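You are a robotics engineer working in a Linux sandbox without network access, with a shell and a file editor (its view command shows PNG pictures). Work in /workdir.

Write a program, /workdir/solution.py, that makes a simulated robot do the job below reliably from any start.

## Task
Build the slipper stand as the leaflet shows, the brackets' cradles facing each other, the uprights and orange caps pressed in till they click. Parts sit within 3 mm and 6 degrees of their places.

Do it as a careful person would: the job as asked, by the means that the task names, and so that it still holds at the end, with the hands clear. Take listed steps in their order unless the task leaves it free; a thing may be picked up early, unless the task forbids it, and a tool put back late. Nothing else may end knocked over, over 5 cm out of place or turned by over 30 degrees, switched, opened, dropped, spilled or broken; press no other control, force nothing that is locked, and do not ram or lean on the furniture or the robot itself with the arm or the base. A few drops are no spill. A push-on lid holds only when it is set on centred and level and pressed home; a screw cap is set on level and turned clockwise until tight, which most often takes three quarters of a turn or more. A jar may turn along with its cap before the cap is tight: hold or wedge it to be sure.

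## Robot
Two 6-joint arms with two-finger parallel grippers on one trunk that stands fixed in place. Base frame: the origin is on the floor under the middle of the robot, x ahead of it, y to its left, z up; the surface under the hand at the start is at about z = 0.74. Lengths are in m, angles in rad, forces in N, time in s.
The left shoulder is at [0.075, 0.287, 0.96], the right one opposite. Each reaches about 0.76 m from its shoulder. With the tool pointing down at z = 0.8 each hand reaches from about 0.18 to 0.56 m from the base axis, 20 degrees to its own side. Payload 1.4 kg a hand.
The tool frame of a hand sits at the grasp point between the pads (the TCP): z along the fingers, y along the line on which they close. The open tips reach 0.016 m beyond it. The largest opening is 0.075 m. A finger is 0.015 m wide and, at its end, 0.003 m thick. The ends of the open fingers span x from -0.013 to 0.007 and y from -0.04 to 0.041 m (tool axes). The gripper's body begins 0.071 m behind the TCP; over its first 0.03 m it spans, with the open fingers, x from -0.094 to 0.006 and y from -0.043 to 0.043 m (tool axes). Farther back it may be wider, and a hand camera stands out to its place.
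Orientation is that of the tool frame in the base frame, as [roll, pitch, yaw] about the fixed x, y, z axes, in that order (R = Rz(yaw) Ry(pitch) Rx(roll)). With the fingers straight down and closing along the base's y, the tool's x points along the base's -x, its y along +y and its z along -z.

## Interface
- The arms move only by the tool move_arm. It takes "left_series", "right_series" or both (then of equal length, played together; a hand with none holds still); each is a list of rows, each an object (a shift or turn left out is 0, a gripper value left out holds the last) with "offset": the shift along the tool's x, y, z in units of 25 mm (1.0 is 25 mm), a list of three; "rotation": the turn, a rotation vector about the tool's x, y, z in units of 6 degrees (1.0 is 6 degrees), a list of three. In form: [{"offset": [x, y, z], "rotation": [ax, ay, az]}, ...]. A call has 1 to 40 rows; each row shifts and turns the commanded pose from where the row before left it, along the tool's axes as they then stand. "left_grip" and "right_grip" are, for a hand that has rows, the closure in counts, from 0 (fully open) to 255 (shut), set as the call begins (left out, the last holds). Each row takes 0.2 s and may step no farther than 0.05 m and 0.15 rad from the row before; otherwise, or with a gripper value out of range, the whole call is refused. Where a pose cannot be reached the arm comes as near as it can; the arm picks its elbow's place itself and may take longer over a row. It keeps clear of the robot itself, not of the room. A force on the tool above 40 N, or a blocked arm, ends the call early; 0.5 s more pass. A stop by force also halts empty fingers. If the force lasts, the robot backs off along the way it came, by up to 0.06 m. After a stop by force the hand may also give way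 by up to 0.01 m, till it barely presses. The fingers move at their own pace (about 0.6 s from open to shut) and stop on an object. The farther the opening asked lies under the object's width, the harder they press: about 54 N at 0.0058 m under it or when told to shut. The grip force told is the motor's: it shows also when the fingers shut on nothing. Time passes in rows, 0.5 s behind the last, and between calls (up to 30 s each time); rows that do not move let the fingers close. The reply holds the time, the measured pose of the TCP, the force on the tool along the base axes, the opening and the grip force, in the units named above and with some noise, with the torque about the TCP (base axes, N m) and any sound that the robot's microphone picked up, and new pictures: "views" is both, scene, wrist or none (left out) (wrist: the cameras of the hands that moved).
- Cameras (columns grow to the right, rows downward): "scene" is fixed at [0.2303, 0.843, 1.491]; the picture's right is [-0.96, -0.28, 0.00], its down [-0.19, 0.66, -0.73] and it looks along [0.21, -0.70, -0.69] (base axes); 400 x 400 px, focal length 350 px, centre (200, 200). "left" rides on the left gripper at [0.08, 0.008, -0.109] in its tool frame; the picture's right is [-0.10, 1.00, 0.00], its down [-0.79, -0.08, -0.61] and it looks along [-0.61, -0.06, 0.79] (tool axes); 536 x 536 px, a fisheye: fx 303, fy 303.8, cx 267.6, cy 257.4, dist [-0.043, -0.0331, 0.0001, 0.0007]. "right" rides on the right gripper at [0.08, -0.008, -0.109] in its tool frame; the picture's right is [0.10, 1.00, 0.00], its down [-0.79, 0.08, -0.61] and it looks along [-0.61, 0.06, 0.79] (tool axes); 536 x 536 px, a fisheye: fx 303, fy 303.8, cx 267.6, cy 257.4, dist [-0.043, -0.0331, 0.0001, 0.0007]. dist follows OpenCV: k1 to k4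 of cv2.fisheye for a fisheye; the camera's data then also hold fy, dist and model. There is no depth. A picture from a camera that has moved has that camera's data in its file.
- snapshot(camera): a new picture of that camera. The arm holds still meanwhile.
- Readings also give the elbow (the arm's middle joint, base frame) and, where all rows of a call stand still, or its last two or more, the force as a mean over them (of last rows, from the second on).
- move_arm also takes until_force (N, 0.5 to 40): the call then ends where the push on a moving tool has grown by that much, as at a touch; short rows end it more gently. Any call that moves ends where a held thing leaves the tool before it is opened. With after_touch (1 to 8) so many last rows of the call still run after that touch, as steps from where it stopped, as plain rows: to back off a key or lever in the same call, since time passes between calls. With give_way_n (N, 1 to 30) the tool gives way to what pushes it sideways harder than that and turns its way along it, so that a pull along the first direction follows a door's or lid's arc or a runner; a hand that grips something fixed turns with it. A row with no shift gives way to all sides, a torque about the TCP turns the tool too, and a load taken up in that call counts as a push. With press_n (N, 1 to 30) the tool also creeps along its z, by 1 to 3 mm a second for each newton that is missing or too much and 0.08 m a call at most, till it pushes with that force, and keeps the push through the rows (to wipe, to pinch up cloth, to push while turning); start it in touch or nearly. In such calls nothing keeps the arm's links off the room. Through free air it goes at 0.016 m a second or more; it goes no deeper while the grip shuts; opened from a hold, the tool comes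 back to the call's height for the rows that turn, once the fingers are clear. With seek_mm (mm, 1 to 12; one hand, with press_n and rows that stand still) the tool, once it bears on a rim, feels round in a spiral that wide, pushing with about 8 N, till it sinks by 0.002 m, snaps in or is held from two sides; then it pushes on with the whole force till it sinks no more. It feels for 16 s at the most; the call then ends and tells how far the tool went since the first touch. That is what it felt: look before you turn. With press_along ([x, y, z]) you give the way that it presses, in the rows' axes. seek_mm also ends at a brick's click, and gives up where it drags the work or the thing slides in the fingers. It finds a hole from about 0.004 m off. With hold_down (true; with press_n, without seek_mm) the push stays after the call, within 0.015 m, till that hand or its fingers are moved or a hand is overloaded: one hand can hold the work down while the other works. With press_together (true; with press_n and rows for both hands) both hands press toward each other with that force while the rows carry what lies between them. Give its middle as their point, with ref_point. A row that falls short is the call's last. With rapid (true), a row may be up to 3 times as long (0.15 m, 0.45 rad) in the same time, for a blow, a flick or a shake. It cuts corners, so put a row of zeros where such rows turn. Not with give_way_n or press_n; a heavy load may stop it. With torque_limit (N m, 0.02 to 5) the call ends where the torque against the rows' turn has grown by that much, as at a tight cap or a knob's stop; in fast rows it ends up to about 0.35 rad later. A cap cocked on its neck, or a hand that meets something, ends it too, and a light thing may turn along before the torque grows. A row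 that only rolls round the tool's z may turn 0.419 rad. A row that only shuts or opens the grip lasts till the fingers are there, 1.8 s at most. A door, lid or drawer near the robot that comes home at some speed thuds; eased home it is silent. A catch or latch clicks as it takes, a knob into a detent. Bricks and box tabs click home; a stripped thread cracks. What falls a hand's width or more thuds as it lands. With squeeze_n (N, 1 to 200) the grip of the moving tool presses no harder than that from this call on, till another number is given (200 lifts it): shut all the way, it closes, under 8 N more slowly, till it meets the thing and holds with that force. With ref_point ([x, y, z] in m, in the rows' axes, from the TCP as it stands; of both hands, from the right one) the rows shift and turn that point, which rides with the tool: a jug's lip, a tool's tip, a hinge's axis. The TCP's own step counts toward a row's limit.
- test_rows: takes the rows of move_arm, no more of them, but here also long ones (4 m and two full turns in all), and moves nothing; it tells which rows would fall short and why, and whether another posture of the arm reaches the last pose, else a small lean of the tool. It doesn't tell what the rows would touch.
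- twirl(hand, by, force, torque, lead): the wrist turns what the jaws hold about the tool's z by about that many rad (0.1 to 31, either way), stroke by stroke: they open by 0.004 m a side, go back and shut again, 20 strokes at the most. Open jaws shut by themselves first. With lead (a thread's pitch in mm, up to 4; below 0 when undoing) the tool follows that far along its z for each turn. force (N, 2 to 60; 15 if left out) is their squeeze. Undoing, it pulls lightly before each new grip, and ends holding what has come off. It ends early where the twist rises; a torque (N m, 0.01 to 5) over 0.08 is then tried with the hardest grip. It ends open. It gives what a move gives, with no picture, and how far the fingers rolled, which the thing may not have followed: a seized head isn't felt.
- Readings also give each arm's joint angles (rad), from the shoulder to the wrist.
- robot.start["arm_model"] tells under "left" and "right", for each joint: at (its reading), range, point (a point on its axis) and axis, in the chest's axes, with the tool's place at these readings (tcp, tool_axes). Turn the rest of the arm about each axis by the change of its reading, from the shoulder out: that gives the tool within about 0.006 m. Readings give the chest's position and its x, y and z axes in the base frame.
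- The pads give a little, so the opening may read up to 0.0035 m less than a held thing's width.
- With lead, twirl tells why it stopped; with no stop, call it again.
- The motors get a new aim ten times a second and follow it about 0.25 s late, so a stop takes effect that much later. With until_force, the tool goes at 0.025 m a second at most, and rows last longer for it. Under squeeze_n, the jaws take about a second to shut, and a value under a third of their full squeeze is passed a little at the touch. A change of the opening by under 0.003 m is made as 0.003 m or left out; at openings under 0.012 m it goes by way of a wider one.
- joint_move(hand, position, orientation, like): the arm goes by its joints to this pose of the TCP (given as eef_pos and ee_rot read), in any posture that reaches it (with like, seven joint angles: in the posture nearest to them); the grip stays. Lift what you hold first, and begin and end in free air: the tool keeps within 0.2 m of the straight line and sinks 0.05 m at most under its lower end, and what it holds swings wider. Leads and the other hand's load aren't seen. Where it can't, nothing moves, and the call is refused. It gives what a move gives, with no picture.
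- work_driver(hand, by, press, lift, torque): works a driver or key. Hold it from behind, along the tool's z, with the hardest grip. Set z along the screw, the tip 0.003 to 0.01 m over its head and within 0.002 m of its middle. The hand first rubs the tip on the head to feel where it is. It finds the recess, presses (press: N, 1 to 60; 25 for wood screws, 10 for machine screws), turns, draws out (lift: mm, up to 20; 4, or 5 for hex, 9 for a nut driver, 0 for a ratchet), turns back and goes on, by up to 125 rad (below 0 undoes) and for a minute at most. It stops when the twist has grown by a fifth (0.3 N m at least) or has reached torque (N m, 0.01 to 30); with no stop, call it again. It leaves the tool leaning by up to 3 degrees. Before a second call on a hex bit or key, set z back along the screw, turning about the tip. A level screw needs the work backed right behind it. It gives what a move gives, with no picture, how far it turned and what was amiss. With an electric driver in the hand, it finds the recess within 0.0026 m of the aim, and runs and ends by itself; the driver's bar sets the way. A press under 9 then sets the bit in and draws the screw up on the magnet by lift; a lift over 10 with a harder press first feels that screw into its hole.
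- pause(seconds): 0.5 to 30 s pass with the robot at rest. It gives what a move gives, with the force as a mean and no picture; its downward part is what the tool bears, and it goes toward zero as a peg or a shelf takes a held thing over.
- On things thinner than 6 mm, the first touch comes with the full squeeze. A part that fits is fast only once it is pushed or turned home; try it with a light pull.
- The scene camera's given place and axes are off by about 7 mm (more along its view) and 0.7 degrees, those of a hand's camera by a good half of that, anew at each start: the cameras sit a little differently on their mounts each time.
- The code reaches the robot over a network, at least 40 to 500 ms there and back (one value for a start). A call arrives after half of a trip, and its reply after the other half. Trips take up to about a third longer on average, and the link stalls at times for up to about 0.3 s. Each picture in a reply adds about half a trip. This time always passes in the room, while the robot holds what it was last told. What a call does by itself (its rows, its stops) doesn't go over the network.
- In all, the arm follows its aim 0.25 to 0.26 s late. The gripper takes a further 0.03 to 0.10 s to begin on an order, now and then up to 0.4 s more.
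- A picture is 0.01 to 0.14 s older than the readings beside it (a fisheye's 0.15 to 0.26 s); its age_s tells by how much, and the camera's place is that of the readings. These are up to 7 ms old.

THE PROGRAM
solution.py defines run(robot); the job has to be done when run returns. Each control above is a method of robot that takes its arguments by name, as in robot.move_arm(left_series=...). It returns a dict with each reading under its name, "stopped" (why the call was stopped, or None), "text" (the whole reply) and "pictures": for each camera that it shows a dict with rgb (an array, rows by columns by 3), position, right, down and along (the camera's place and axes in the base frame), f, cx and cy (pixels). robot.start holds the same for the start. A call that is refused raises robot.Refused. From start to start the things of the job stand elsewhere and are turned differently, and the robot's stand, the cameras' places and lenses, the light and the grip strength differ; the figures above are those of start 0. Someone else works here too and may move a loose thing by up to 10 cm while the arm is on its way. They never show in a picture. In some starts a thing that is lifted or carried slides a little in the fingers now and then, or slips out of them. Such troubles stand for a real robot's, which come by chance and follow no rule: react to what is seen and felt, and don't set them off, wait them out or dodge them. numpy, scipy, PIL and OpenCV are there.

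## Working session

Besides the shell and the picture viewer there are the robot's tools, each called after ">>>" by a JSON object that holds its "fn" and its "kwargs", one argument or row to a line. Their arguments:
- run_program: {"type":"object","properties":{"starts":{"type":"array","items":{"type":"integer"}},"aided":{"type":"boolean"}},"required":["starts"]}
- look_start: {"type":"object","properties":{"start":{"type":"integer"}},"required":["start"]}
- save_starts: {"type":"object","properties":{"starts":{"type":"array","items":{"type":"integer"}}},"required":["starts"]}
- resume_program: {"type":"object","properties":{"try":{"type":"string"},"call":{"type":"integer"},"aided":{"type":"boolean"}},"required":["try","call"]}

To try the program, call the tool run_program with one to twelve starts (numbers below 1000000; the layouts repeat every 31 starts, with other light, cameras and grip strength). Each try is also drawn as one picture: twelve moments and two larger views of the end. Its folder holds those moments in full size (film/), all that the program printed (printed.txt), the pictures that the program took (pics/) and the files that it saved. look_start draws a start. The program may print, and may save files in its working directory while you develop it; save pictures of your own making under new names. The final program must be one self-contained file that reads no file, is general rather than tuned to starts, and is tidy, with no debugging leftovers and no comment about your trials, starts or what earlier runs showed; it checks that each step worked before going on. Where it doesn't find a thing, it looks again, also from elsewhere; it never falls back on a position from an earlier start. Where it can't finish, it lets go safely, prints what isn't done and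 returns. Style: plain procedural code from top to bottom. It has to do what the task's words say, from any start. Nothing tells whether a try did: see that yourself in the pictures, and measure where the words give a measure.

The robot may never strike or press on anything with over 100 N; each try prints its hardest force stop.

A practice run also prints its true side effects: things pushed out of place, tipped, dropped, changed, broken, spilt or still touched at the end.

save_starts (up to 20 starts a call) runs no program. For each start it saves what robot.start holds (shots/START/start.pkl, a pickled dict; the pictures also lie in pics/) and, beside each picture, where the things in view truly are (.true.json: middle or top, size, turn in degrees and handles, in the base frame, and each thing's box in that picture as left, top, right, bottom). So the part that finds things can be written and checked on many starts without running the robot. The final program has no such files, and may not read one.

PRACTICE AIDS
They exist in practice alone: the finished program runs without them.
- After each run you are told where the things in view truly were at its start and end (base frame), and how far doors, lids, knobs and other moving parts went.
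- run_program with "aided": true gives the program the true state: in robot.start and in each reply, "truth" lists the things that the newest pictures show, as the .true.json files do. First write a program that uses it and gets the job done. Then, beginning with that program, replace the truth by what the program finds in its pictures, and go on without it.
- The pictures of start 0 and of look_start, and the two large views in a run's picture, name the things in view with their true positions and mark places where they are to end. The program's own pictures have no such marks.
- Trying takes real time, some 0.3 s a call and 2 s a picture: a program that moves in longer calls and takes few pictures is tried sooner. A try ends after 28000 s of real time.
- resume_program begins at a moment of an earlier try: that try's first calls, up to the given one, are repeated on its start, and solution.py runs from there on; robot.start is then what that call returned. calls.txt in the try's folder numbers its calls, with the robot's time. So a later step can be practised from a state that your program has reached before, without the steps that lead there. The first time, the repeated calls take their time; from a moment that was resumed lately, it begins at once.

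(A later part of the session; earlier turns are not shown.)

View /workdir/v/a.png

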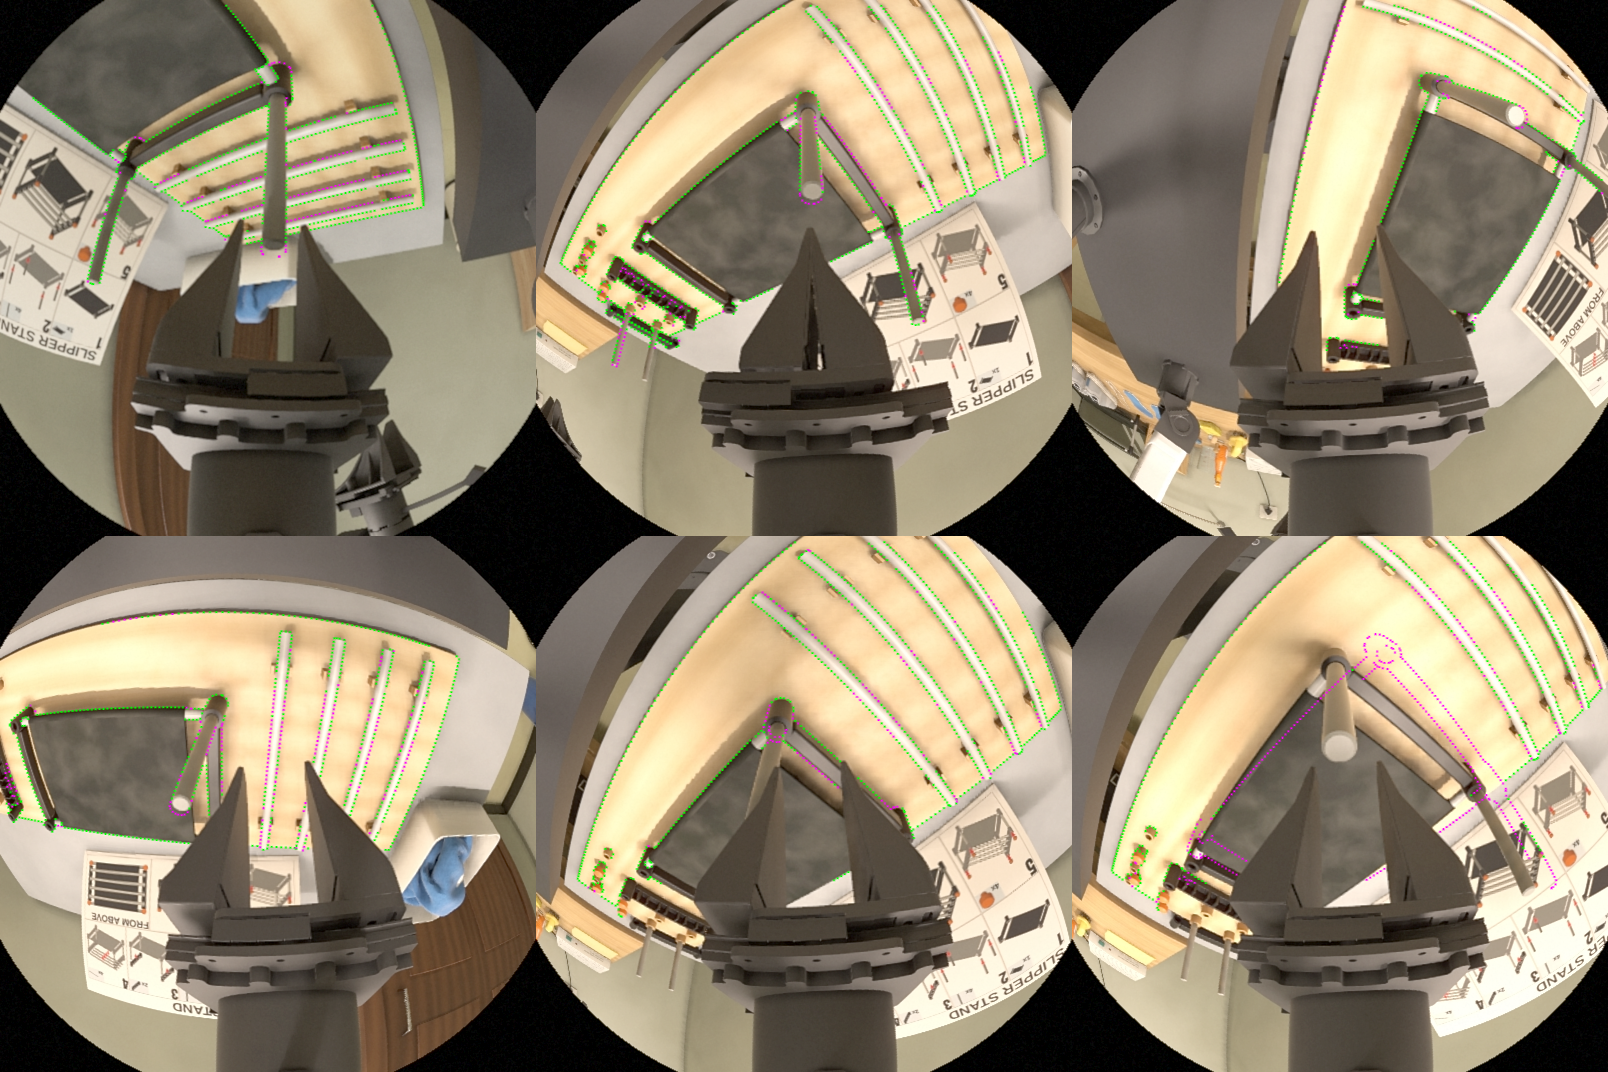

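```bash
cd /workdir && cat src/5_look.py src/6_plan.py
```

```text
# ---------------------------------------------------------------- looking

def scene_picture(reply):
    """The scene camera's view, and its likeness picture without the arms."""
    view = new_view(reply['pictures']['scene'])
    hidden = np.zeros(view['rgb'].shape[:2], np.uint8)
    for arm in ARMS.values():
        F = frames(arm, arm['q'])
        line = [F[1][:3, 3], F[2][:3, 3], F[3][:3, 3], F[4][:3, 3], F[6][:3, 3] - 0.03 * F[6][:3, 2]]
        for point in carry(inv(view['camera']), np.vstack([np.linspace(a, b, 8) for a, b in zip(line, line[1:])])):
            if point[2] > 0.1:
                radius = int(0.065 * view['focal'][0] / point[2])
                cv2.circle(hidden, project(view, point).astype(int).tolist(), radius, 1, -1)
    return view, likeness(view, hidden > 0)


def find_board(view, image):
    """The board's pose in the base frame, from the scene camera, and how well it agrees with the picture."""
    best = np.array([0.45, 0.06, 0])
    for step, counts, blur in ((0.02, (9, 12, 3), 3), (0.005, (4, 4, 4), 1.5)):
        eye = carry(inv(pose((best[0], best[1], 0.752), Z * best[2])), [view['camera'][:3, 3]])[0]
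        ways = unit(grid(np.arange(-0.2, 0.22, 0.018), np.arange(-0.48, 0.5, 0.018), [0]) - eye)
        depth, stuff, _ = cast([(BOARD, np.eye(4)), (SHAPES['bottom'], pose(STAND_X * X))], eye, ways)
        tries = best + grid(*(np.arange(-n, n + 1) for n in counts)) * (step, step, 3 * step)
        boards = pose(tries * (1, 1, 0) + 0.752 * Z, tries * Z)
        pixels = project(view, carry(inv(view['camera']) @ boards, eye + np.minimum(depth, 1.5)[:, None] * ways))
        scores = agreement(cv2.GaussianBlur(image, (0, 0), blur), pixels, stuff)
        best = tries[scores.argmax()]
    return boards[scores.argmax()], scores.max()


def new_part(kind, T=None):
    """A part has a pose (None while it is lost) or an arm that holds it. What stands on the bottom rides with it.
    A fresh part has been made sure of; a firm one sits in a holder and serves as a landmark."""
    PARTS.append(dict(kind=kind, number=len(PARTS) + 1, pose=T, arm=None, hold=None, taken=None, rides=kind == 'bottom',
                      done=kind == 'bottom', fresh=T is not None, firm=T is not None, clicked=False, seen=(0, 0),
                      last=np.array([0, -0.33, 0]), searches=0, presses=0, stops=[]))


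def place_of(part):
    return part['pose'] if part['arm'] is None else tool_of(part['arm']) @ part['hold']


def hand_bodies(arm):
    T = tool_of(arm)
    return [(FINGERS[side], T @ pose(Y * side * arm['width'] / 2)) for side in (-1, 1)] + [(PALM, T)]


def known_bodies():
    """The board and the parts by their numbers; lost ones have no shape."""
    return [(BOARD, np.eye(4))] + [([], np.eye(4)) if p['pose'] is None else (SHAPES[p['kind']], place_of(p))
                                   for p in PARTS]


def measure_mount(arm, view):
    """Learns from the outlines of the fingers how the camera sits on the hand."""
    def mount(errors):
        return twist(errors[..., 12:18])

    view['camera'], doubt = camera_of(arm, arm['q']), doubt_of(arm, mount, arm['doubt'])
    reaches = (20, 14, 10, 6, 4, 3) if doubt[2, 2] > 0.002 ** 2 else (6, 4, 3)
    twists, after, _, found = fit([view], hand_bodies(arm), [0, 1], [([0, 1, 2], view['camera'], doubt)], reaches)
    if found.sum() > 60:
        learn(arm, mount, untwist(inv(twist(twists[0]))), doubt, after)
        arm['mount_checks'] += 1


def rough_match(view, bodies, own, doubt):
    """The twist of the bodies about the camera with which the picture's dark and wooden areas agree best."""
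    pixels = grid(np.arange(4, 536, 7.), np.arange(4, 536, 7.))
    ways, camera = rays(view, pixels), view['camera']
    hidden = (cast(own, camera[:3, 3], ways @ camera[:3, :3].T)[1] > 0) | ~in_picture(view, pixels)
    hidden = cv2.dilate(hidden.reshape(76, 76).T.astype(np.uint8), np.ones((3, 3), np.uint8))
    image = likeness(view, cv2.resize(hidden, view['rgb'].shape[1::-1], interpolation=cv2.INTER_NEAREST) > 0)
    best, scatter = np.zeros(6), doubt
    for blur in (6, 4, 2.5, 1.5):
        eye, blurred = camera @ inv(twist(best)), cv2.GaussianBlur(image, (0, 0), blur)
        ways = rays(view, RANDOM.uniform(0, 536, (2500, 2))) @ eye[:3, :3].T
        depth, stuff, _ = cast(bodies, eye[:3, 3], ways)
        points, stuff = carry(inv(camera), eye[:3, 3] + depth[:, None] * ways)[stuff > 0], stuff[stuff > 0]
        for _ in range(3):
            tries = RANDOM.multivariate_normal(best, scatter, 120)
            scores = agreement(blurred, project(view, carry(twist(tries), points)), stuff)
            elite = tries[np.argsort(scores - 0.001 * (tries @ inv(doubt) * tries).sum(1))[-20:]]
            best, scatter = elite.mean(0), 0.3 * scatter + 1.1 * np.cov(elite.T)
    return best


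def leeway(part):
    """The pivot and the covariance of the small moves that a part may have made. A held one may sag."""
    if part['arm'] is not None:
        tool = tool_of(part['arm'])
        lever, down = norm((place_of(part) - tool)[:2, 3]), tool[2, :3] * (1, 0, 1)
        doubt = spread((0.5, 0.8, 0.5), (0.6, 0.25 + 12 * lever + (part['kind'] == 'bracket'), 0.6))
        return tool, doubt + np.pad(np.outer(down, down), (0, 3)) * 0.0015 ** 2
    T = part['pose']
    if part['kind'] == 'bottom':
        return T, spread((0.5, 0.5, 0.01), (0.003, 0.003, 0.15))
    if part['kind'] == 'tube' and T[2, 2] > 0.9:
        return pose(T[:3, 3] - 0.065 * T[:3, 2]), spread(0.6, (0.7, 0.7, 0.01))
    if part['kind'] == 'rod' and (part['rides'] or part['firm']):
        return pose(T[:3, 3]), spread((1, 1, 0.3), (0.1, 0.1, 0.3))
    if part['kind'] == 'bracket' and part['rides']:
        return T, spread((0.7, 0.7, 3), (0.5, 1.5, 0.3))
    return pose(T[:3, 3]), spread(1.5, 1) if part['rides'] else spread((3, 3, 0.5), (0.5, 0.5, 2))


def tried(part, T, pivot, doubt, views, reaches):
    """Fits a part to the views from a pose. Returns a score, the new pose, and the outline points expected and found."""
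    bodies, number = known_bodies(), part['number']
    bodies[number] = SHAPES[part['kind']], T
    twists, _, count, found = fit(views, bodies, [number], [([number], pivot, doubt)], reaches)
    T = shifted(pivot, twists[0]) @ T
    corners = carry(T, np.vstack([s['corners'] for s in SHAPES[part['kind']]]))
    sunk = -clearance(np.pad(corners, ((0, 0), (0, 1)))[None], [(BOARD[:1] + ROOM[:1], np.eye(4))])[0][0]
    return found[number] - (0.55 + 100 * max(sunk - 0.002, 0)) * count[number], T, (count[number], found[number])


def is_missing(part):
    count, found = part['seen']
    return count > 12 and found < 0.5 * count


def locate(arm, view, watched=()):
    """Finds where the camera truly is, and with it the stand, the watched parts and what the hand holds.

    Till the picture agrees well with what is known, it searches ever wider."""
    def camera(errors):
        return camera_of(arm, arm['q'], errors)

    if arm['held'] is not None:
        arm['held']['hold'] = arm['held']['taken']
    view['camera'], view['hand'], bodies = camera(arm['errors']), hand_bodies(arm), known_bodies()
    world = [0] + [p['number'] for p in PARTS if p['arm'] is None]
    known = [0] + [p['number'] for p in PARTS if p['firm']]
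    watched = [p for p in PARTS if p['arm'] is arm or any(p is w for w in watched) and p['pose'] is not None]
    groups = [([p['number'] for p in PARTS if p['rides']], *leeway(PARTS[0]))]
    groups += [([p['number']], *leeway(p)) for p in watched]
    use = sorted(set(known + [p['number'] for p in watched]))
    new, best = not arm['located'], (0,)
    for scale, enough in ((1, 0.9), (3, 0.78), (4, 0.72), (5, 0.7), (10, 0))[2 * new:]:
        widened = arm['doubt'] + (scale - 1) ** 2 / 250 * FIRST_DOUBT * (np.arange(24) < 12)
        doubt, rough = doubt_of(arm, camera, widened), np.zeros(6)
        if scale > 3:
            own = [b for k, b in enumerate(bodies) if k not in world] + view['hand']
            rough = rough_match(view, [bodies[k] for k in world], own, doubt)
        turn = shifted(view['camera'], rough)
        moved = [(s, turn @ T if k in world else T) for k, (s, T) in enumerate(bodies)]
        pivots = [(members, turn @ pivot if members[0] in world else pivot, c * (scale ** 2 if members[0] == 1 else 1))
                  for members, pivot, c in groups]
        twists, after, count, found = fit([view], moved, use, [(world, view['camera'], doubt)] + pivots,
                                          (16, 12, 9, 7, 5, 3, 2.5)[0 if scale in (3, 5) else 3:])
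        share = found[known].sum() / max(count[known].sum(), 80)
        if share > best[0] + 0.01 * scale:
            best = share, widened, twist(twists[0]) @ twist(rough), doubt, after, twists[1:], count, found
        if best[0] > enough:
            break
    view['share'] = best[0]
    if best[0] < (0.68 if new else 0.55):
        return False
    _, arm['doubt'], move, doubt, after, twists, count, found = best
    learn(arm, camera, untwist(inv(move)), doubt, after)
    view['camera'], view['hand'], arm['located'] = camera(arm['errors']), hand_bodies(arm), True
    for (members, pivot, _), six in list(zip(groups, twists))[::-1]:
        for part in (PARTS[k - 1] for k in members):
            part['seen'] = count[part['number']], found[part['number']]
            if found[members].sum() > 0.45 * count[members].sum():
                key, move = ('pose', shifted(pivot, six)) if part['arm'] is None else ('hold', twist(six))
                part[key] = move @ part[key]
    return True


def follow_slip(part, view):
    """A held part that isn't seen well where it was taken may have slid or swung in the fingers."""
    count, found = part['seen']
    if found < 0.75 * count:
        tool, doubt = leeway(part)
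        doubt, T = 4 * doubt + spread((1.5, 0.1, 1.5), (0.5, 2, 0.5)), tool @ part['taken']
        score, T, seen = max((tried(part, pose(-drop * Z) @ T, tool, doubt, [view], reaches) for drop in (0, 0.005)
                              for reaches in ((10, 7, 5, 3, 2.5), (24, 17, 12, 8, 5, 3, 2.5))), key=first)
        if score > max(found - 0.45 * count + 2, 0.1 * seen[0]):
            part.update(hold=inv(tool) @ T, taken=inv(tool) @ T, seen=seen)


def look(arm, *watched):
    view = new_view(arm['robot'].snapshot(camera=arm['hand'])['pictures'][arm['hand']])
    arm['doubt'] = arm['doubt'] + np.diag(np.pad(BACKLASH, (18, 0)) ** 2 / 4)
    if arm['held'] is None and arm['mount_checks'] < 3 and arm['width'] < 0.04:
        measure_mount(arm, view)
    view['sure'] = locate(arm, view, watched)
    if view['sure'] and arm['held'] is not None:
        follow_slip(arm['held'], view)
    return view


# ---------------------------------------------------------------- room to move

def beads(a, b, radius, spacing):
    """Balls (x, y, z, radius) along a line."""
    points = np.linspace(a, b, int(np.ceil(norm(np.subtract(b, a)) / spacing)) + 1)
    return np.c_[points, np.broadcast_to(radius, len(points))]


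def finger_balls():
    rows = []
    for z in (0.013, 0.008, 0.002, -0.005, -0.013, -0.023, -0.034, -0.046, -0.058):
        x0, x1, inner, outer = (np.interp(-z, -FINGER[:, 0], column) for column in FINGER.T[1:])
        thick, thin = (outer - inner) / 2, (min(outer, 0.006) - inner) / 2
        row = beads((x1 - thick, inner + thick, z), (x0 + thin, inner + thin, z), 0, 0.005 + 0.7 * thick)
        row[:, 3] = np.linspace(thick, thin, len(row)) * 1.15
        rows.append(row)
    return np.vstack(rows + [beads((-0.082, 0.011, -0.068), (-0.005, 0.011, -0.068), 0.014, 0.016)])


FINGER_BALLS = finger_balls()
LINK_BALLS = {2: beads((-0.06, 0, 0.08), (-0.06, 0, 0.245), 0.046, 0.04),
              3: np.array([(-0.058, 0, 0.074, 0.046)]),
              6: np.vstack([np.c_[grid(np.linspace(-0.08, -0.008, 5), np.linspace(-0.034, 0.034, 5), [-0.082]),
                                  np.full(25, 0.02)],
                            beads((-0.044, 0, -0.115), (-0.044, 0, -0.19), 0.036, 0.025),
                            beads((-0.005, 0, -0.122), (0.06, 0, -0.12), 0.012, 0.014), [(0.088, 0, -0.119, 0.026)]])}
PART_BALLS = {'tube': beads(-0.0685 * Z, 0.0685 * Z, 0.007, 0.01),
              'rod': beads(-0.147 * Z, 0.147 * Z, 0.0065, 0.012),
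              'cap': np.array([(0, 0, 0, 0.012), (0, 0, -0.011, 0.005)]),
              'bracket': np.vstack([beads((-0.095, 0, z), (0.095, 0, z), 0.013, 0.016) for z in (0.01, 0.028)])}
LEAFLET = solid([(x, y, z) for x, z in ((0.21, TABLE_TOP), (0.34, 0.26), (0.45, TABLE_TOP)) for y in (-0.2, 0.3)], 0)
ROOM = [box((-1, 1), (-1, 1), (-0.1, TABLE_TOP), 0), LEAFLET, box((-0.05, 0.5), (0.45, 0.9), (TABLE_TOP, 0.09), 0)]
TRUNK = [box((-0.18, 0.178), (-0.44, 0.44), (0.83, 0.9), 0), cylinder(0.05, 0.9, 1.6, 0),
         cylinder(0.065, 0.9, 1.0, 0, pose((0.065, 0.3, 0))), cylinder(0.065, 0.9, 1.0, 0, pose((0.065, -0.3, 0)))]


def moved_balls(T, balls):
    centres = carry(T, balls[:, :3])
    return np.concatenate([centres, np.broadcast_to(balls[:, 3:], centres.shape[:-1] + (1,))], -1)


def hand_balls(opening):
    one = FINGER_BALLS + (0, opening / 2, 0, 0)
    return np.vstack([one, one * (1, -1, 1, 1), LINK_BALLS[6]])


def arm_balls(arm, q, opening, load=None):
    """Balls that fill the forearm, the hand and what it holds."""
    F, hand = true_frames(arm, q), hand_balls(opening)
    if load is not None:
        hand = np.vstack([hand, moved_balls(load['hold'], PART_BALLS[load['kind']])])
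    return np.concatenate([moved_balls(F[6], hand)] + [moved_balls(F[k], LINK_BALLS[k]) for k in (2, 3)], -2)


def obstacles(arm, but=None):
    parts = [(SHAPES[p['kind']], p['pose']) for p in PARTS if p['pose'] is not None and p['arm'] is None and p is not but]
    return [(BOARD[:1] + BOARD[2:] + ROOM, np.eye(4)), (TRUNK, base_of(arm))] + parts


def clearance(balls, bodies, horizon=0.02):
    """For each set of balls, its least gap to the bodies and a measure of how hemmed in it is."""
    flat = balls.reshape(-1, 4).astype(np.float32)
    low, high = (np.ascontiguousarray((flat[:, :3] + side * (flat[:, 3:] + horizon)).T) for side in (-1, 1))
    least, crowding = np.full(balls[..., 0, 0].size, horizon), np.zeros(balls[..., 0, 0].size)
    for shape, T in bodies:
        for s in (s for s in shape if s['stuff'] != HOLE):
            corners = carry(T, s['corners']).astype(np.float32)
            a, b = corners.min(0), corners.max(0)
            near = np.flatnonzero((low[2] < b[2]) & (low[1] < b[1]) & (high[1] > a[1]))
            near = near[(low[0, near] < b[0]) & (high[0, near] > a[0]) & (high[2, near] > a[2])]
            if len(near):
                planes = (s['planes'] @ inv(T)).astype(np.float32)
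                gap = np.full(len(least), horizon, np.float32)
                np.minimum.at(gap, near // balls.shape[-2],
                              (planes[:, :3] @ flat[near, :3].T + planes[:, 3:]).max(0) - flat[near, 3])
                least = np.minimum(least, gap)
                crowding += np.exp(-np.maximum(gap, 0) / 0.004) - np.exp(-horizon / 0.004)
    return least.reshape(balls.shape[:-2]), crowding.reshape(balls.shape[:-2])


def strain(arm, q):
    """How awkward joint angles are; infinite out of range, with a straight elbow or the wrist over the base."""
    low, high = np.maximum(arm['limits'][:, 0], (-1.7, -0.9, 0.42, -9, -1.3, -9)), arm['limits'][:, 1]
    room = np.minimum(q - low, np.minimum(high, (1.7, 9, 2.85, 9, 1.3, 9)) - q)
    wrist = 0.264 * np.sin(q[..., 1]) + 0.252 * np.sin(q[..., 1] + q[..., 2] - 0.24) + 0.074 * np.sin(q[..., 1:4].sum(-1))
    cost = 2 * np.exp(-np.maximum(room, 0) / 0.12).sum(-1) + 0.4 * q[..., 4] ** 2 + 0.15 * q[..., 5] ** 2
    cost = cost + np.exp((0.08 - wrist) / 0.03) + 6 * np.exp((0.42 - q[..., 2]) / 0.15)
    return np.where((room.min(-1) > 0.07) & (wrist > 0.08), cost, np.inf)


def route(arm, goal, opening):
    """Rows of joint angles that lead to the goal with room to spare, or None."""
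    start, bodies = arm['q'], obstacles(arm)
    lifts = np.array([(0, -1, 0, 0, 0, 0), (0, 0, -1, 1, 0, 0), (0, -1, 0.6, 0.4, 0, 0), (0, 0, 0, -1, 0, 0)])
    best = (-np.inf, None)
    for size in (0.08, 0.16, 0.25, 0.35, 0.45, 0.55, 0.65, 0.75):
        vias = np.array([start, goal]) + size * (RANDOM.random((14, 2, 4)) * (1, 1, 1, 0.5) @ lifts
                                                 + RANDOM.normal(0, 0.15, (14, 2, 6)))
        vias[::2] += RANDOM.uniform(0, 0.4, (7, 2, 1)) * np.array([goal - start, start - goal])
        vias = np.clip(vias, arm['limits'][:, 0] + 0.08, arm['limits'][:, 1] - 0.08)
        vias[..., 2] = np.maximum(vias[..., 2], 0.45)
        paths = []
        for corners in [[start, goal]] * (best[1] is None) + [[start, *via, goal] for via in vias]:
            counts = (np.abs(np.diff(corners, axis=0)) * (12, 11, 10, 7, 6, 6)).sum(1) * 1.5
            paths.append(np.vstack([start, eased(corners, counts)]))
        paths.sort(key=len)
        balls = arm_balls(arm, np.vstack(paths), opening, arm['held'])
        cuts = np.cumsum([len(p) for p in paths])[:-1]
        for path, gap, tips in zip(paths, np.split(clearance(balls, bodies, 0.03)[0], cuts),
                                   np.split(balls[:, 0, :3], cuts)):
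            wanted = np.min([gap[end] - 0.002 + 0.2 * norm(tips - tips[end], axis=1) for end in (0, -1)], 0)
            spare = (gap - np.minimum(wanted, 0.025)).min()
            if spare > best[0] and gap.min() > min(0.003, gap[0] - 0.001):
                best = (spare, np.vstack([path[2:-1:2], path[-1:]]))
            if best[0] >= 0:
                return best[1]
    return best[1]


def travel(arm, goal, opening=None):
    """Takes the tool to a pose, round whatever is in the way. The other arm gets out of the way first."""
    for other in ARMS.values():
        if other is not arm and not other['parked']:
            park(other)
    path = route(arm, joints_for(arm, goal), max(arm['width'], opening or 0))
    return path is not None and follow(arm, path, opening)


def park(arm):
    side = 1 if arm['hand'] == 'left' else -1
    path = route(arm, np.array([side * 0.45, -0.3, 1.75, 1.2, 0, 0]), arm['width'])
    arm['parked'] = path is not None and follow(arm, path)


def aimed(yaw, pitch):
    """The tool's turn for fingers that point down, tilted forward by pitch, the camera on the near side."""
    return spin(Z, yaw) @ spin(Y, np.pi - pitch)


def viewpoint(arm, point, distance, variety=0):
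    """The cost and pose of the tool with which its camera best sees a point; variety is a random share of the cost."""
    turns, sight = aimed(*(grid(np.arange(-120, 121, 10), np.arange(-30, 61, 10)) * DEG).T), unit(Z - 0.25 * X)
    tools = pose(point) @ turns @ pose(-arm['mount'][:3, 3] - distance * sight)
    q = joints_for(arm, tools)
    cost = strain(arm, q) + 6 * (1 + tools[:, 2, :3] @ sight) + variety * RANDOM.random(len(q))
    cost[clearance(arm_balls(arm, q, arm['width'], arm['held']), obstacles(arm), 0.03)[0] < 0.02] = np.inf
    return cost.min(), tools[cost.argmin()]


# ---------------------------------------------------------------- grasps

def round_grasps(places, depth, step):
    """Grasps of a round part by the place on its axis and the slant (first index) and the side (second)."""
    holds = grid(places, np.arange(-180, 180, step) * DEG)
    return (pose(holds[:, None, :1] * Z) @ aimed(np.arange(0, 360, 10) * DEG, holds[:, 1:]) @ pose(-depth * Z))


def bracket_grasps():
    """Across the width from above, across the height from either side, and, to roll it, by a cradle or a sleeve."""
    x, slant, side = grid(np.linspace(-0.05, 0.05, 5), np.arange(-60, 61, 10) * DEG, (0, np.pi)).T
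    grasps = [pose(np.outer(x, X) + (0, -0.002, 0.014)) @ aimed(side, slant) @ pose(-0.005 * Z)]
    grasps += [pose(np.outer(x, X) + 0.0175 * Z) @ spin(X, roll) @ aimed(side, slant) @ pose(-0.008 * Z)
               for roll in (-np.pi / 2, np.pi / 2)]
    for xs, y, z in ((CRADLES[1:3], -0.0075, 0.029), ((-HALF_DEPTH, HALF_DEPTH), 0, 0.04)):
        x, slant, side = grid(xs, np.arange(-130, 131, 10) * DEG, (-np.pi / 2, np.pi / 2)).T
        grasps += [pose(np.outer(x, X) + (0, y, z)) @ aimed(side, slant) @ pose(-0.011 * Z)]
    return np.concatenate(grasps)[:, None]


GRASPS = {'tube': round_grasps(np.linspace(-0.06, 0.06, 9), 0.003, 10),
          'rod': round_grasps(np.linspace(-0.1, -0.04, 4), 0.004, 10),
          'cap': round_grasps([0.0035, -0.003], 0.01, 10),
          'bracket': bracket_grasps()}


def thickness(kind, hold):
    """A part's width between the fingers; hold is its pose in the tool's frame."""
    if kind == 'bracket':
        return hold[..., 1, :3] ** 2 @ (0.022, 0.0215, 0.027)
    return {'tube': 0.013, 'rod': 0.012, 'cap': 0.0236}[kind]


def raised(T, height):
    return pose(height * Z) @ T


def backed(T, distance):
    """A tool pose drawn back, between straight up and along the fingers."""
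    return pose(distance * unit(Z - T[..., :3, 2])) @ T


def grasp_costs(arm, part, seat, grasps):
    """For each way of holding it, the cost of the best grasp of the part in a seat, and that grasp.
    Where the arm has failed before, the costs are higher and the choice varies."""
    kind, T = part['kind'], seat_pose(seat)
    tools, cost = T @ grasps, np.full(grasps.shape[:2], np.inf)
    tip = carry(inv(grasps[:, 0]), [TIPS[kind]])
    in_sight = unit(carry(inv(arm['mount']), tip))[..., 2] > np.cos((47 if seat['depth'] else 75) * DEG)
    good = in_sight & (tools[..., 2, 2] < 0.2)
    if kind == 'bracket' and seat['depth']:
        good &= np.abs(grasps[..., 2, 1]) + np.abs(grasps[..., 0, 1]) < 0.5
    if good.any():
        cost[good] = (1.5 * (1 + tools[good][:, 2, 2]) ** 2 + 2 * np.exp(4 * tools[good][:, 2, :3] @ arm['mount'][:3, 2])
                      + strain(arm, joints_for(arm, tools[good])))
    failures = sum(norm(place - T[:3, 3]) < 0.012 for place in arm['failures'])
    cost += 12 * norm(tip, axis=-1) + failures * RANDOM.uniform(3, 7, cost.shape)
    opening = np.min(thickness(kind, inv(grasps))) + 0.016
    bodies = obstacles(arm, part) + [(SHAPES[kind], T)]
    for way, weight in ((raised(tools, 0.04), 0), (backed(tools, 0.05), 1), (tools, 2),
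                        (backed(tools, 0.022), 1)):
        good = np.isfinite(cost)
        if good.any():
            q = joints_for(arm, way[good])
            cost[good] += 0.2 * strain(arm, q)
            if weight:
                gap, crowding = clearance(arm_balls(arm, q, opening), bodies)
                cost[good] += np.where(gap > 0.0012, weight * crowding, np.inf)
    return cost.min(1), grasps[np.arange(len(grasps)), cost.argmin(1)]


# ---------------------------------------------------------------- seats

SPOTS = RANDOM.uniform((-0.15, -0.42, -np.pi), (0.1, 0.2, np.pi), (3, 3000, 3))


def new_seat(T, depth=0, rides=False):
    """A place for a part, which goes in by depth from above. One that rides is given in the bottom's frame."""
    return dict(pose=T, depth=depth, rides=rides, final=False)


def seat_pose(seat):
    return PARTS[0]['pose'] @ seat['pose'] if seat['rides'] else seat['pose']


def final_seats(kind):
    """The places of a kind of part in the stand, in the order of work: left before right, far before near."""
    corners = grid([HALF_WIDTH, -HALF_WIDTH], [HALF_DEPTH, -HALF_DEPTH])[:, ::-1]
    places = {'tube': [pose((x, y, SOCKET_TOP - DEPTHS['tube'] + 0.075)) for x, y in corners],
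              'bracket': [pose((0, -HALF_WIDTH, BRACKET_Z), np.pi * Z), pose((0, HALF_WIDTH, BRACKET_Z))],
              'rod': [pose((x, 0, BRACKET_Z + 0.0213), X * np.pi / 2) for x in CRADLES],
              'cap': [pose((x, y, BRACKET_Z + 0.0452)) for x, y in corners]}
    return [new_seat(T, DEPTHS[kind], True) for T in places[kind]]


def sits_in(part, seat, height):
    """Whether a part is in a seat, with both its ends less than height above their places."""
    if part['pose'] is None or part['arm'] is not None:
        return False
    ends, places = (carry(T, ENDS[part['kind']]) for T in (part['pose'], seat_pose(seat)))
    ways = [ends, ends[::-1]] if part['kind'] == 'rod' else [ends]
    return any((np.abs(way - places) < (0.008, 0.008, height)).all() for way in ways)


def half_way_seats(part):
    """Free seats in which a part can be left, to be taken anew or by the other hand."""
    kind = part['kind']
    seats = [] if kind == 'rod' else final_seats(kind)
    if kind == 'bracket':
        seats += [new_seat(s['pose'] @ spin(Z, np.pi), s['depth'], True) for s in seats]
    others = [p['pose'][:3, 3] for p in PARTS if p is not part and p['pose'] is not None]
    seats = [s for s in seats if norm(others - seat_pose(s)[:3, 3], axis=1).min() > 0.02]
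    as_it_lies = max(RESTS[kind], key=lambda rest: rest[2, :3] @ place_of(part)[2, :3])
    rests = {'tube': [], 'rod': [], 'bracket': RESTS[kind][:1], 'cap': RESTS[kind][:2]}[kind]
    if kind != 'tube' or as_it_lies[2, 2] < 0.5:
        rests = rests + [as_it_lies]
    for rest, spots in zip(rests, SPOTS):
        places = pose(spots * (1, 1, 0), spots * Z) @ rest
        balls = moved_balls(places, PART_BALLS[kind])
        bodies = obstacles(ARMS['left'], part)[1:] + [(BOARD[2:], np.eye(4))]
        gap = clearance(np.concatenate([balls, balls + (0, 0, 0.02, 0)], 1), bodies)[0]
        free = (np.abs(balls[..., :2]) < (0.16, 0.43)).all((1, 2)) & (gap > (0.018 if kind == 'cap' else 0.01))
        for stop in part['stops']:
            free &= norm(places[:, :3, 3] - stop, axis=1) > 0.005
        seats += [new_seat(T) for T in places[free][:40 if kind == 'cap' else 70]]
    return seats


def next_move(part, goal, half_way):
    """The first of the moves that take a part to its goal most easily, straight or by the half-way seats."""
    turns = [np.eye(4), spin(X, np.pi)] if part['kind'] == 'rod' else [np.eye(4)]
    seats = [new_seat(part['pose'] @ turn) for turn in turns]
    seats += [dict(goal, pose=goal['pose'] @ turn, final=True) for turn in turns] + half_way
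    table = [[grasp_costs(arm, part, seat, GRASPS[part['kind']]) for arm in ARMS.values()] for seat in seats]
    costs = np.array([[cost for cost, _ in row] for row in table], np.float32).reshape(len(seats), -1)
    steps = np.array([(row + costs).min(1) for row in costs]) + [5 + 100 * seat['depth'] for seat in seats]
    rest = np.array([0 if seat['final'] else np.inf for seat in seats])
    for _ in range(4):
        rest[2 * len(turns):] = (steps + rest).min(1)[2 * len(turns):]
    total = (steps + rest)[:len(turns)]
    a, b = np.unravel_index(total.argmin(), total.shape)
    hand, hold = divmod((costs[a] + costs[b]).argmin(), len(GRASPS[part['kind']]))
    grasp, there = table[a][hand][1][hold], table[b][hand][1][hold]
    return dict(cost=total.min(), part=part, arm=list(ARMS.values())[hand], grasp=turns[a] @ grasp,
                seat=dict(seats[b], pose=seats[b]['pose'] @ there @ inv(turns[a] @ grasp)))


def suited(arm, seat):
    """The cost of setting the held part into a seat, and the seat turned to suit the hand."""
    part = arm['held']
    turns = spin(Z, np.arange(0, 1 if part['kind'] == 'bracket' else 360, 5) * DEG)
    cost, grasp = grasp_costs(arm, part, seat, (turns @ inv(part['hold']))[None])
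    return cost[0], dict(seat, pose=seat['pose'] @ grasp[0] @ part['hold'])


def best_move(parts, goal):
    """The next move towards filling a seat with one of the parts; its cost is infinite if there is none."""
    moves = sorted((next_move(part, goal, []) for part in parts), key=lambda move: move['cost'])
    best = moves[0]
    for move in sorted(moves, key=lambda move: -move['part']['pose'][2, 2]):
        if best['cost'] > (22 if move is moves[0] else 30):
            best = min(best, next_move(move['part'], goal, half_way_seats(move['part'])), key=lambda m: m['cost'])
    return best
```

```bash
cd /workdir && cat src/7_search.py; cat dev/log.py dev/y1.py
```

```text
# ---------------------------------------------------------------- searching

def evidence(view, kind):
    """A picture of how much each pixel looks like a part of this kind that is not accounted for, weighted by,
    and with, a second that is 0 where the view can't tell."""
    camera, pixels = view['camera'], grid(np.arange(1.5, 536, 4), np.arange(1.5, 536, 4))[:, ::-1]
    bodies = known_bodies() + view['hand'] + [([LEAFLET], np.eye(4))]
    stuff = cast(bodies, camera[:3, 3], rays(view, pixels) @ camera[:3, :3].T)[1]
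    stuff = (stuff * in_picture(view, pixels)).reshape(134, 134).astype(np.uint8).repeat(4, 0).repeat(4, 1)
    around = cv2.medianBlur(view['rgb'].astype(np.uint8), 51).astype(np.float32)
    light, warm, red = np.subtract(tones(view['rgb']), tones(around))
    alike = {'cap': (ORANGE,), 'bracket': BLACK + (HOLE, METAL)}.get(kind, (METAL, DARK, HOLE, PLASTIC, LIT))
    hidden = cv2.dilate(np.isin(stuff, alike + (UNKNOWN, HAND)).astype(np.uint8), np.ones((9, 9), np.uint8)) > 0
    if kind == 'cap':
        value = red / 0.1 - 0.3
    elif kind == 'bracket':
        closed = cv2.morphologyEx(cv2.blur(tones(view['rgb'])[0], (3, 3)), cv2.MORPH_CLOSE, np.ones((101, 101)))
        value = (closed - tones(view['rgb'])[0] - 0.3) / 0.3
    else:
        value = np.select([np.isin(stuff, (WOOD, PEG)), stuff == CLOTH], [-warm / 0.07, light / 0.6], np.abs(light) / 0.2)
    return (np.dstack([np.clip(value, 0, 1), np.ones_like(value)]) * ~hidden[..., None]).astype(np.float32)


def lines(tries):
    """Poses whose x axes are lines, from rows of place, heading and slope."""
    return pose(tries[..., :3], tries[..., 3:4] * Z) @ spin(Y, tries[..., 4])


def support(kind, views, images, tries):
    """How well the views bear out a part along each of the lines: it is seen all along, and not past its ends."""
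    half = HALF_LENGTHS[kind]
    points = np.outer(np.r_[np.linspace(-half, half, 13) * 0.85, -half - 0.012, half + 0.012], X)
    total = 0
    for view, image in zip(views, images):
        total = total + sample(image, project(view, carry(inv(view['camera']) @ lines(tries), points)))
    seen = (total[..., 0] + 0.05) / (total[..., 1] + 0.3)
    return seen[:, :-2].mean(1) - 0.12 * seen[:, -2:].sum(1) - 0.1 * tries[:, 4] ** 2 - 10 * (tries[:, 2] - 0.015) ** 2


def candidates(kind, views):
    """The lines along which a part of this kind most likely lies."""
    images, seeds = [evidence(view, kind) for view in views], []
    for view, image in zip(views, images):
        likely = np.argwhere(cv2.blur(image[..., 0], (5, 5)) > 0.5)[:, ::-1]
        if len(likely):
            eye, ways = view['camera'][:3, 3], rays(view, RANDOM.choice(likely, 2000)) @ view['camera'][:3, :3].T
            seeds += [eye + ways * (RANDOM.uniform(-0.005, 0.045, (2000, 1)) - eye[2]) / np.minimum(ways[:, 2:], -0.1)]
    if not seeds:
        return []
    tries = np.vstack(seeds)
    tries = np.c_[tries, RANDOM.uniform(0, np.pi, len(tries)), np.zeros(len(tries))]
    tries[:, :3] += lines(tries)[:, :3, 0] * RANDOM.uniform(-0.7, 0.7, (len(tries), 1)) * HALF_LENGTHS[kind]
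    images = [cv2.GaussianBlur(image, (0, 0), 5) for image in images]
    scores, found = support(kind, views, images, tries), []
    while len(found) < 4 and scores.max() > 0.25:
        best = tries[scores.argmax()]
        scatter = np.diag([0.008, 0.008, 0.008, 0.06, 0.08 * (kind != 'cap')]) ** 2
        for _ in range(10):
            near = RANDOM.multivariate_normal(best, scatter, 150)
            elite = near[np.argsort(support(kind, views, images, near))[-25:]]
            best, scatter = elite.mean(0), 0.4 * scatter + np.cov(elite.T)
        found.append(lines(best))
        for T in (found[-1], lines(tries[scores.argmax()])):
            scores[(np.abs(carry(inv(T), tries[:, :3])) < (HALF_LENGTHS[kind] + 0.01, 0.02, 1)).all(1)] = 0
    return found


def ways_to_lie(kind, line):
    """The poses that a part may have along a line, each with the covariance of its error."""
    if kind != 'cap':
        middle = pose((0, 0, -0.019 * (kind == 'bracket')))
        rests = RESTS[kind][:1 if kind == 'tube' else 4]
        return [(line @ spin(Z, yaw) @ pose(turn=untwist(rest)[3:]) @ middle, spread((8, 5, 4), (5, 2, 2)))
                for rest in rests for yaw in (0, np.pi)[:1 if kind == 'rod' else 2]]
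    depth, stuff, _ = cast(known_bodies(), line[:3, 3] + 0.01 * Z, -Z[None])
    ground = pose(line[:3, 3] + (0.01 - depth[0]) * Z)
    if stuff[0] == HOLE:
        return [(ground @ pose(0.0085 * Z), spread((3, 3, 2), 0.5))]
    return [(ground @ spin(Z, yaw) @ rest, spread((3, 3, 0.5), (0.5, 0.5, 15 * rest[0, 2] + 0.01)))
            for rest in RESTS[kind] for yaw in np.arange(8 if rest[0, 2] > 0.1 else 1) * np.pi / 4]


def identify(part, line, views):
    """The score and the pose of a part near a line that fits the views best. Upside down counts as less likely."""
    def scored(T, doubt, reaches):
        score, T, _ = tried(part, T, pivot, doubt, views, reaches)
        return score * (0.6 if kind == 'bracket' and T[2, 2] < -0.7 else 1), T

    views = [v for v in views if in_picture(v, project(v, carry(inv(v['camera']), line[None, :3, 3]))[0], -40)]
    kind = part['kind']
    pivot, results = pose(line[:3, 3]) if kind == 'cap' else line, [(0, line, spread(1, 1))]
    for T, doubt in ways_to_lie(kind, line) if views else ():
        best = scored(T, doubt, (8, 4, 3) if kind == 'cap' else (16, 11, 7, 4))
        for six in RANDOM.multivariate_normal(np.zeros(6), 0.5 * doubt, 0 if kind == 'cap' else 5):
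            best = max(best, scored(shifted(pivot, six) @ best[1], doubt, (5, 3)), key=first)
        results.append((*best, doubt))
    results = [scored(T, doubt, (4, 3, 2.5)) if score > 0 else (0, T) for score, T, doubt in sorted(results, key=first)[-4:]]
    DEBUG.append(sorted([(six_(T), round(s, 1)) for s, T in results], key=lambda r: -r[1]))
    return max(results, key=first)


def line_of(kind, T):
    """The line along which a part in this pose lies."""
    middle, long = carry(T, [0.019 * Z * (kind == 'bracket')])[0], unit((T @ inv(RESTS[kind][0]))[:3, 0])
    return lines(np.r_[middle, np.arctan2(long[1], long[0]), -np.arcsin(long[2])])


def view_of(point, distance, variety=0):
    """A picture of a point, as a list of one or none, by the hand that is better placed for it."""
    for farther, more in ((0, 0), (0, 2), (0.09, 2)):
        ways = [(*viewpoint(arm, point, distance + farther, variety + more), arm)
                for arm in ARMS.values() if arm['held'] is None]
        cost, T, arm = min(ways, key=lambda way: way[0] + 0.5 * way[2]['parked'])
        if np.isfinite(cost) and travel(arm, T, 0.03):
            view = look(arm)
            if view['sure']:
                return [view]
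    return []


def lose(part):
    part.update(last=place_of(part)[:3, 3] * (1, 1, 0), pose=None, arm=None, done=False, rides=False, firm=False,
                searches=0)


def empty_places(kind):
    """The places in the stand, and the tubes' holders, in which no known part is."""
    places = [seat_pose(seat) for seat in final_seats(kind)] + [pose((x, y, 0.075)) for x, y in HOLDERS if kind == 'tube']
    taken = np.array([p['pose'][:3, 3] for p in PARTS if p['pose'] is not None])
    return [T for T in places if norm(taken - T[:3, 3], axis=1).min() > 0.02]


def pick_out(views):
    """Finds what it can of the lost parts in the views."""
    for kind in LEAST_SCORE:
        lost = [p for p in PARTS if p['kind'] == kind and p['pose'] is None]
        for part in lost:
            results = []
            for line in candidates(kind, views) + [line_of(kind, T) for T in empty_places(kind)]:
                results.append(identify(part, line, views))
                if results[-1][0] > 3 * LEAST_SCORE[kind]:
                    break
            score, T = max(results, key=first, default=(0, None))
            if score < LEAST_SCORE[kind]:
                break
            part.update(pose=T, fresh=False)


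def search(part):
    """Looks for a lost part: round where it last was, then all over the board and the table."""
    last, views = np.clip(part['last'], (-0.1, -0.4, 0), (0.1, 0.38, 0)), []
    part['searches'] += 1
    points = grid((-0.08, 0.09), np.linspace(-0.42, 0.38, 6), [0])
    for point in [last + 0.05 * Y, last - 0.05 * Y, *points[np.argsort(norm(points - last, axis=1))]]:
        views += view_of(point, 0.28, 1)
        if len(views) > 1:
            pick_out(sorted(views, key=lambda view: norm(view['camera'][:2, 3] - point[:2]))[:3])
        if part['pose'] is not None:
            return True
    return False


def inspect(part):
    """Makes sure from near by how a part lies. One that stands upright is seen from two sides."""
    kind, T = part['kind'], part['pose']
    line = line_of(kind, T)
    reach = 0.5 * HALF_LENGTHS[kind] * line[:3, 0] + 0.02 * RANDOM.normal(size=3) * (1, 1, 0)
    middle = line[:3, 3]
    if abs(line[2, 0]) > 0.7:
        middle, reach = middle - 0.07 * X, 0.06 * Y
    views = [v for side in (-1, 1) for v in view_of(middle + side * reach, 0.17 if kind == 'cap' else 0.22, 1.5)]
    if views:
        part['pose'] = None
        score, found = identify(part, line, views)
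        part.update(pose=found if score > LEAST_SCORE[kind] else T, fresh=True, firm=False)
        if score < LEAST_SCORE[kind]:
            lose(part)
            pick_out(views)


LEAST_SCORE = {'cap': 6, 'bracket': 25, 'rod': 20, 'tube': 12}
DEBUG = []
def six_(T): return np.r_[T[:3, 3] * 1000, T[:3, 2] * 10, T[:3, 1] * 10].round().astype(int).tolist()
def true_offset(part):
    """estimated minus true centre, mm"""
    if 'board' not in DBG or part['pose'] is None: return ''
    kind = part['kind']; c = carry(place_of(part), [{'bracket': (0, -0.0006, 0.02025), 'cap': (0, 0, -0.00375), 'bottom': (0, 0, 0.023)}.get(kind, (0, 0, 0))])[0]
    L = [t for t in DBG.get('truth', []) if kind in t['name']]
    if not L: return '(unseen)'
    t = min(L, key=lambda t: norm(np.array(t['centre']) - DBG['board'] - c))
    return 'ERR%s@%s y%s t%s' % (mm(c + DBG['board'] - t['centre']), mm(np.array(t['centre']) - DBG['board']).round().astype(int), t['yaw'], t['tilt'])
def name(p): return '%s%d' % (p['kind'], p['number'])
@wrap('look')
def _look(old, arm, *watched):
    v = old(arm, *watched)
    ps = [p for p in PARTS if p['arm'] is arm or any(p is w for w in watched)]
    if ps and 'board' in DBG: say('   truth', *[name(p) + ' ' + true_offset(p) for p in ps], '| stand', true_offset(PARTS[0])[:19])
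    return v
@wrap('settle')
def _settle(old, arm, goal, point, slack, *k):
    n = DBG['n']; m = mm(miss_of(arm, goal, point)); r = old(arm, goal, point, slack, *k)
    say('  settle', m, '->', mm(miss_of(arm, goal, point)), 'n', DBG['n'] - n, r); return r
@wrap('lower')
def _lower(old, arm, goal, tip, slack, depth):
    DBG['trace'] = (goal, tip, []); r = old(arm, goal, tip, slack, depth)
    say('  lower', ' '.join(DBG.pop('trace')[2]), 'end', mm(miss_of(arm, goal, tip)), 'F', arm['force']); return r
@wrap('nudge')
def _nudge(old, arm, miss, point, slack):
    r = old(arm, miss, point, slack)
    if 'trace' in DBG: DBG['trace'][2].append('(%.1f %.1f %.1f)' % tuple(mm(miss_of(arm, *DBG['trace'][:2]))[:3]))
    return r
@wrap('push')
def _push(old, arm, force, point):
    T = tool_of(arm); r = old(arm, force, point); say('  push', str(force) + '!' * (not r), 'moved', -mm(miss_of(arm, T, point)), 'F', arm['force'], 'w', arm['width']); return r
@wrap('travel')
def _travel(old, arm, goal, opening=None):
    t = DBG['t']; r = old(arm, goal, opening)
    say('  travel', arm['hand'], r, '%.0fs' % (DBG['t'] - t), 'miss', mm(miss_of(arm, goal, np.zeros(3)))[:3], 'q', (arm['q'] / DEG).round().astype(int), 'w', arm['width']); return r
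@wrap('best_move')
def _best_move(old, parts, goal):
    t = time.process_time(); m = old(parts, goal)
    say('PLAN', name(m['part']), m['arm']['hand'], 'cost %.1f' % m['cost'], 'grasp', six(m['grasp']).round().astype(int), 'to', six(seat_pose(m['seat'])).round().astype(int), 'final' * m['seat']['final'], 'cpu %.0f' % (time.process_time() - t))
    return m
@wrap('make_move')
def _make_move(old, move):
    checkpoint('move%d' % len(DBG['checks'])); old(move); say('MOVED', name(move['part']), 'clicked' * move['part']['clicked'], 'fresh' * move['part']['fresh']); dump()
    late()
for _f in ('pick', 'put', 'press', 'search', 'press_home'):
    def _g(old, *a, _f=_f, **k):
        r = old(*a, **k); say(_f.upper(), r, *(['w', a[0]['width']] if _f == 'pick' else [])); return r
    wrap(_f)(_g)
@wrap('lose')
def _lose(old, part):
    old(part); say('LOST', name(part))
@wrap('pick_out')
def _pick_out(old, views):
    lost = [p for p in PARTS if p['pose'] is None]; t = time.process_time(); old(views)
    say('PICK_OUT', len(views), 'cpu %.0f' % (time.process_time() - t), *['%s %s;' % (name(p), None if p['pose'] is None else six_(p['pose'])) for p in lost])
@wrap('inspect')
def _inspect(old, part):
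    old(part); say('INSPECT', name(part), str(DEBUG[-1][:3]).replace('np.float64', ''), true_offset(part))
def begin(robot):
    robot = Proxy(robot)
    if 'STATE' in globals(): restore_state(STATE, robot); return robot
    if 'truth' in robot.start:
        DBG['truth'] = robot.start['truth']
        rod = min((t for t in DBG['truth'] if 'rod' in t['name']), key=lambda t: t['centre'][1])
        DBG['board'] = np.array(rod['centre']) - (0, 0.221, 0.016)
    get_bearings(robot)
    return robot
@wrap('survey')
def _survey(old, kind):
    DBG['sv'] = []; r = old(kind); say('SURVEY', kind, r, *DBG.pop('sv')); return r
@wrap('tried')
def _tried(old, part, *a):
    r = old(part, *a)
    if 'sv' in DBG: DBG['sv'].append('%s %d/%d' % (name(part), r[2][1], r[2][0]))
    return r
@wrap('feel')
def _feel(old, part, view, rise):
    T = place_of(part); old(part, view, rise); say('  feel', mm(place_of(part)[:3, 3] - T[:3, 3]), true_offset(part))
@wrap('lay_down')
def _lay_down(old, arm, seat):
    old(arm, seat); p = arm['held']; say('  laid', mm(miss_of(arm, seat_pose(seat) @ inv(p['hold']), carry(p['hold'], [TIPS['rod']])[0])), 'F', arm['force'])
def late():
    if DBG['t'] > DBG.get('limit', 9999): raise Exception('too long')
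@wrap('view_of')
def _view_of(old, *a):
    late(); return old(*a)
@wrap('resync')
def _resync(old, arm):
    say('RESYNC', arm['hand'], ((arm['aim'] - arm['q']) * 1000).round()); old(arm)
LIMITS = dict(tube=700, bracket=600, rod=600, cap=800)
@wrap('fit_all')
def _fit_all(old, kind):
    checkpoint(kind + ('' if kind not in DBG['checks'] else '_again')); DBG['limit'] = (DBG['t'] or 0) + LIMITS[kind]; DBG['kind'] = kind
    return old(kind)
@wrap('get_bearings')
def _get_bearings(old, robot):
    if 'STATE' in globals(): DBG['t'] = robot.start.get('time_s', 0); return restore_state(STATE, robot)
    if 'truth' in robot.start:
        DBG['truth'] = robot.start['truth']
        rod = min((t for t in DBG['truth'] if 'rod' in t['name']), key=lambda t: t['centre'][1])
        DBG['board'] = np.array(rod['centre']) - (0, 0.221, 0.016)
    old(robot)
@wrap('run')
def _run(old, robot):
    try: old(Proxy(robot))
    except Exception as e: say(traceback.format_exc() if str(e) != 'too long' else 'TOO LONG'); print(traceback.format_exc()[-300:] if str(e) != 'too long' else 'too long at ' + DBG['kind'])
    dump()
_final = run
def run(robot): return _final(robot)
```

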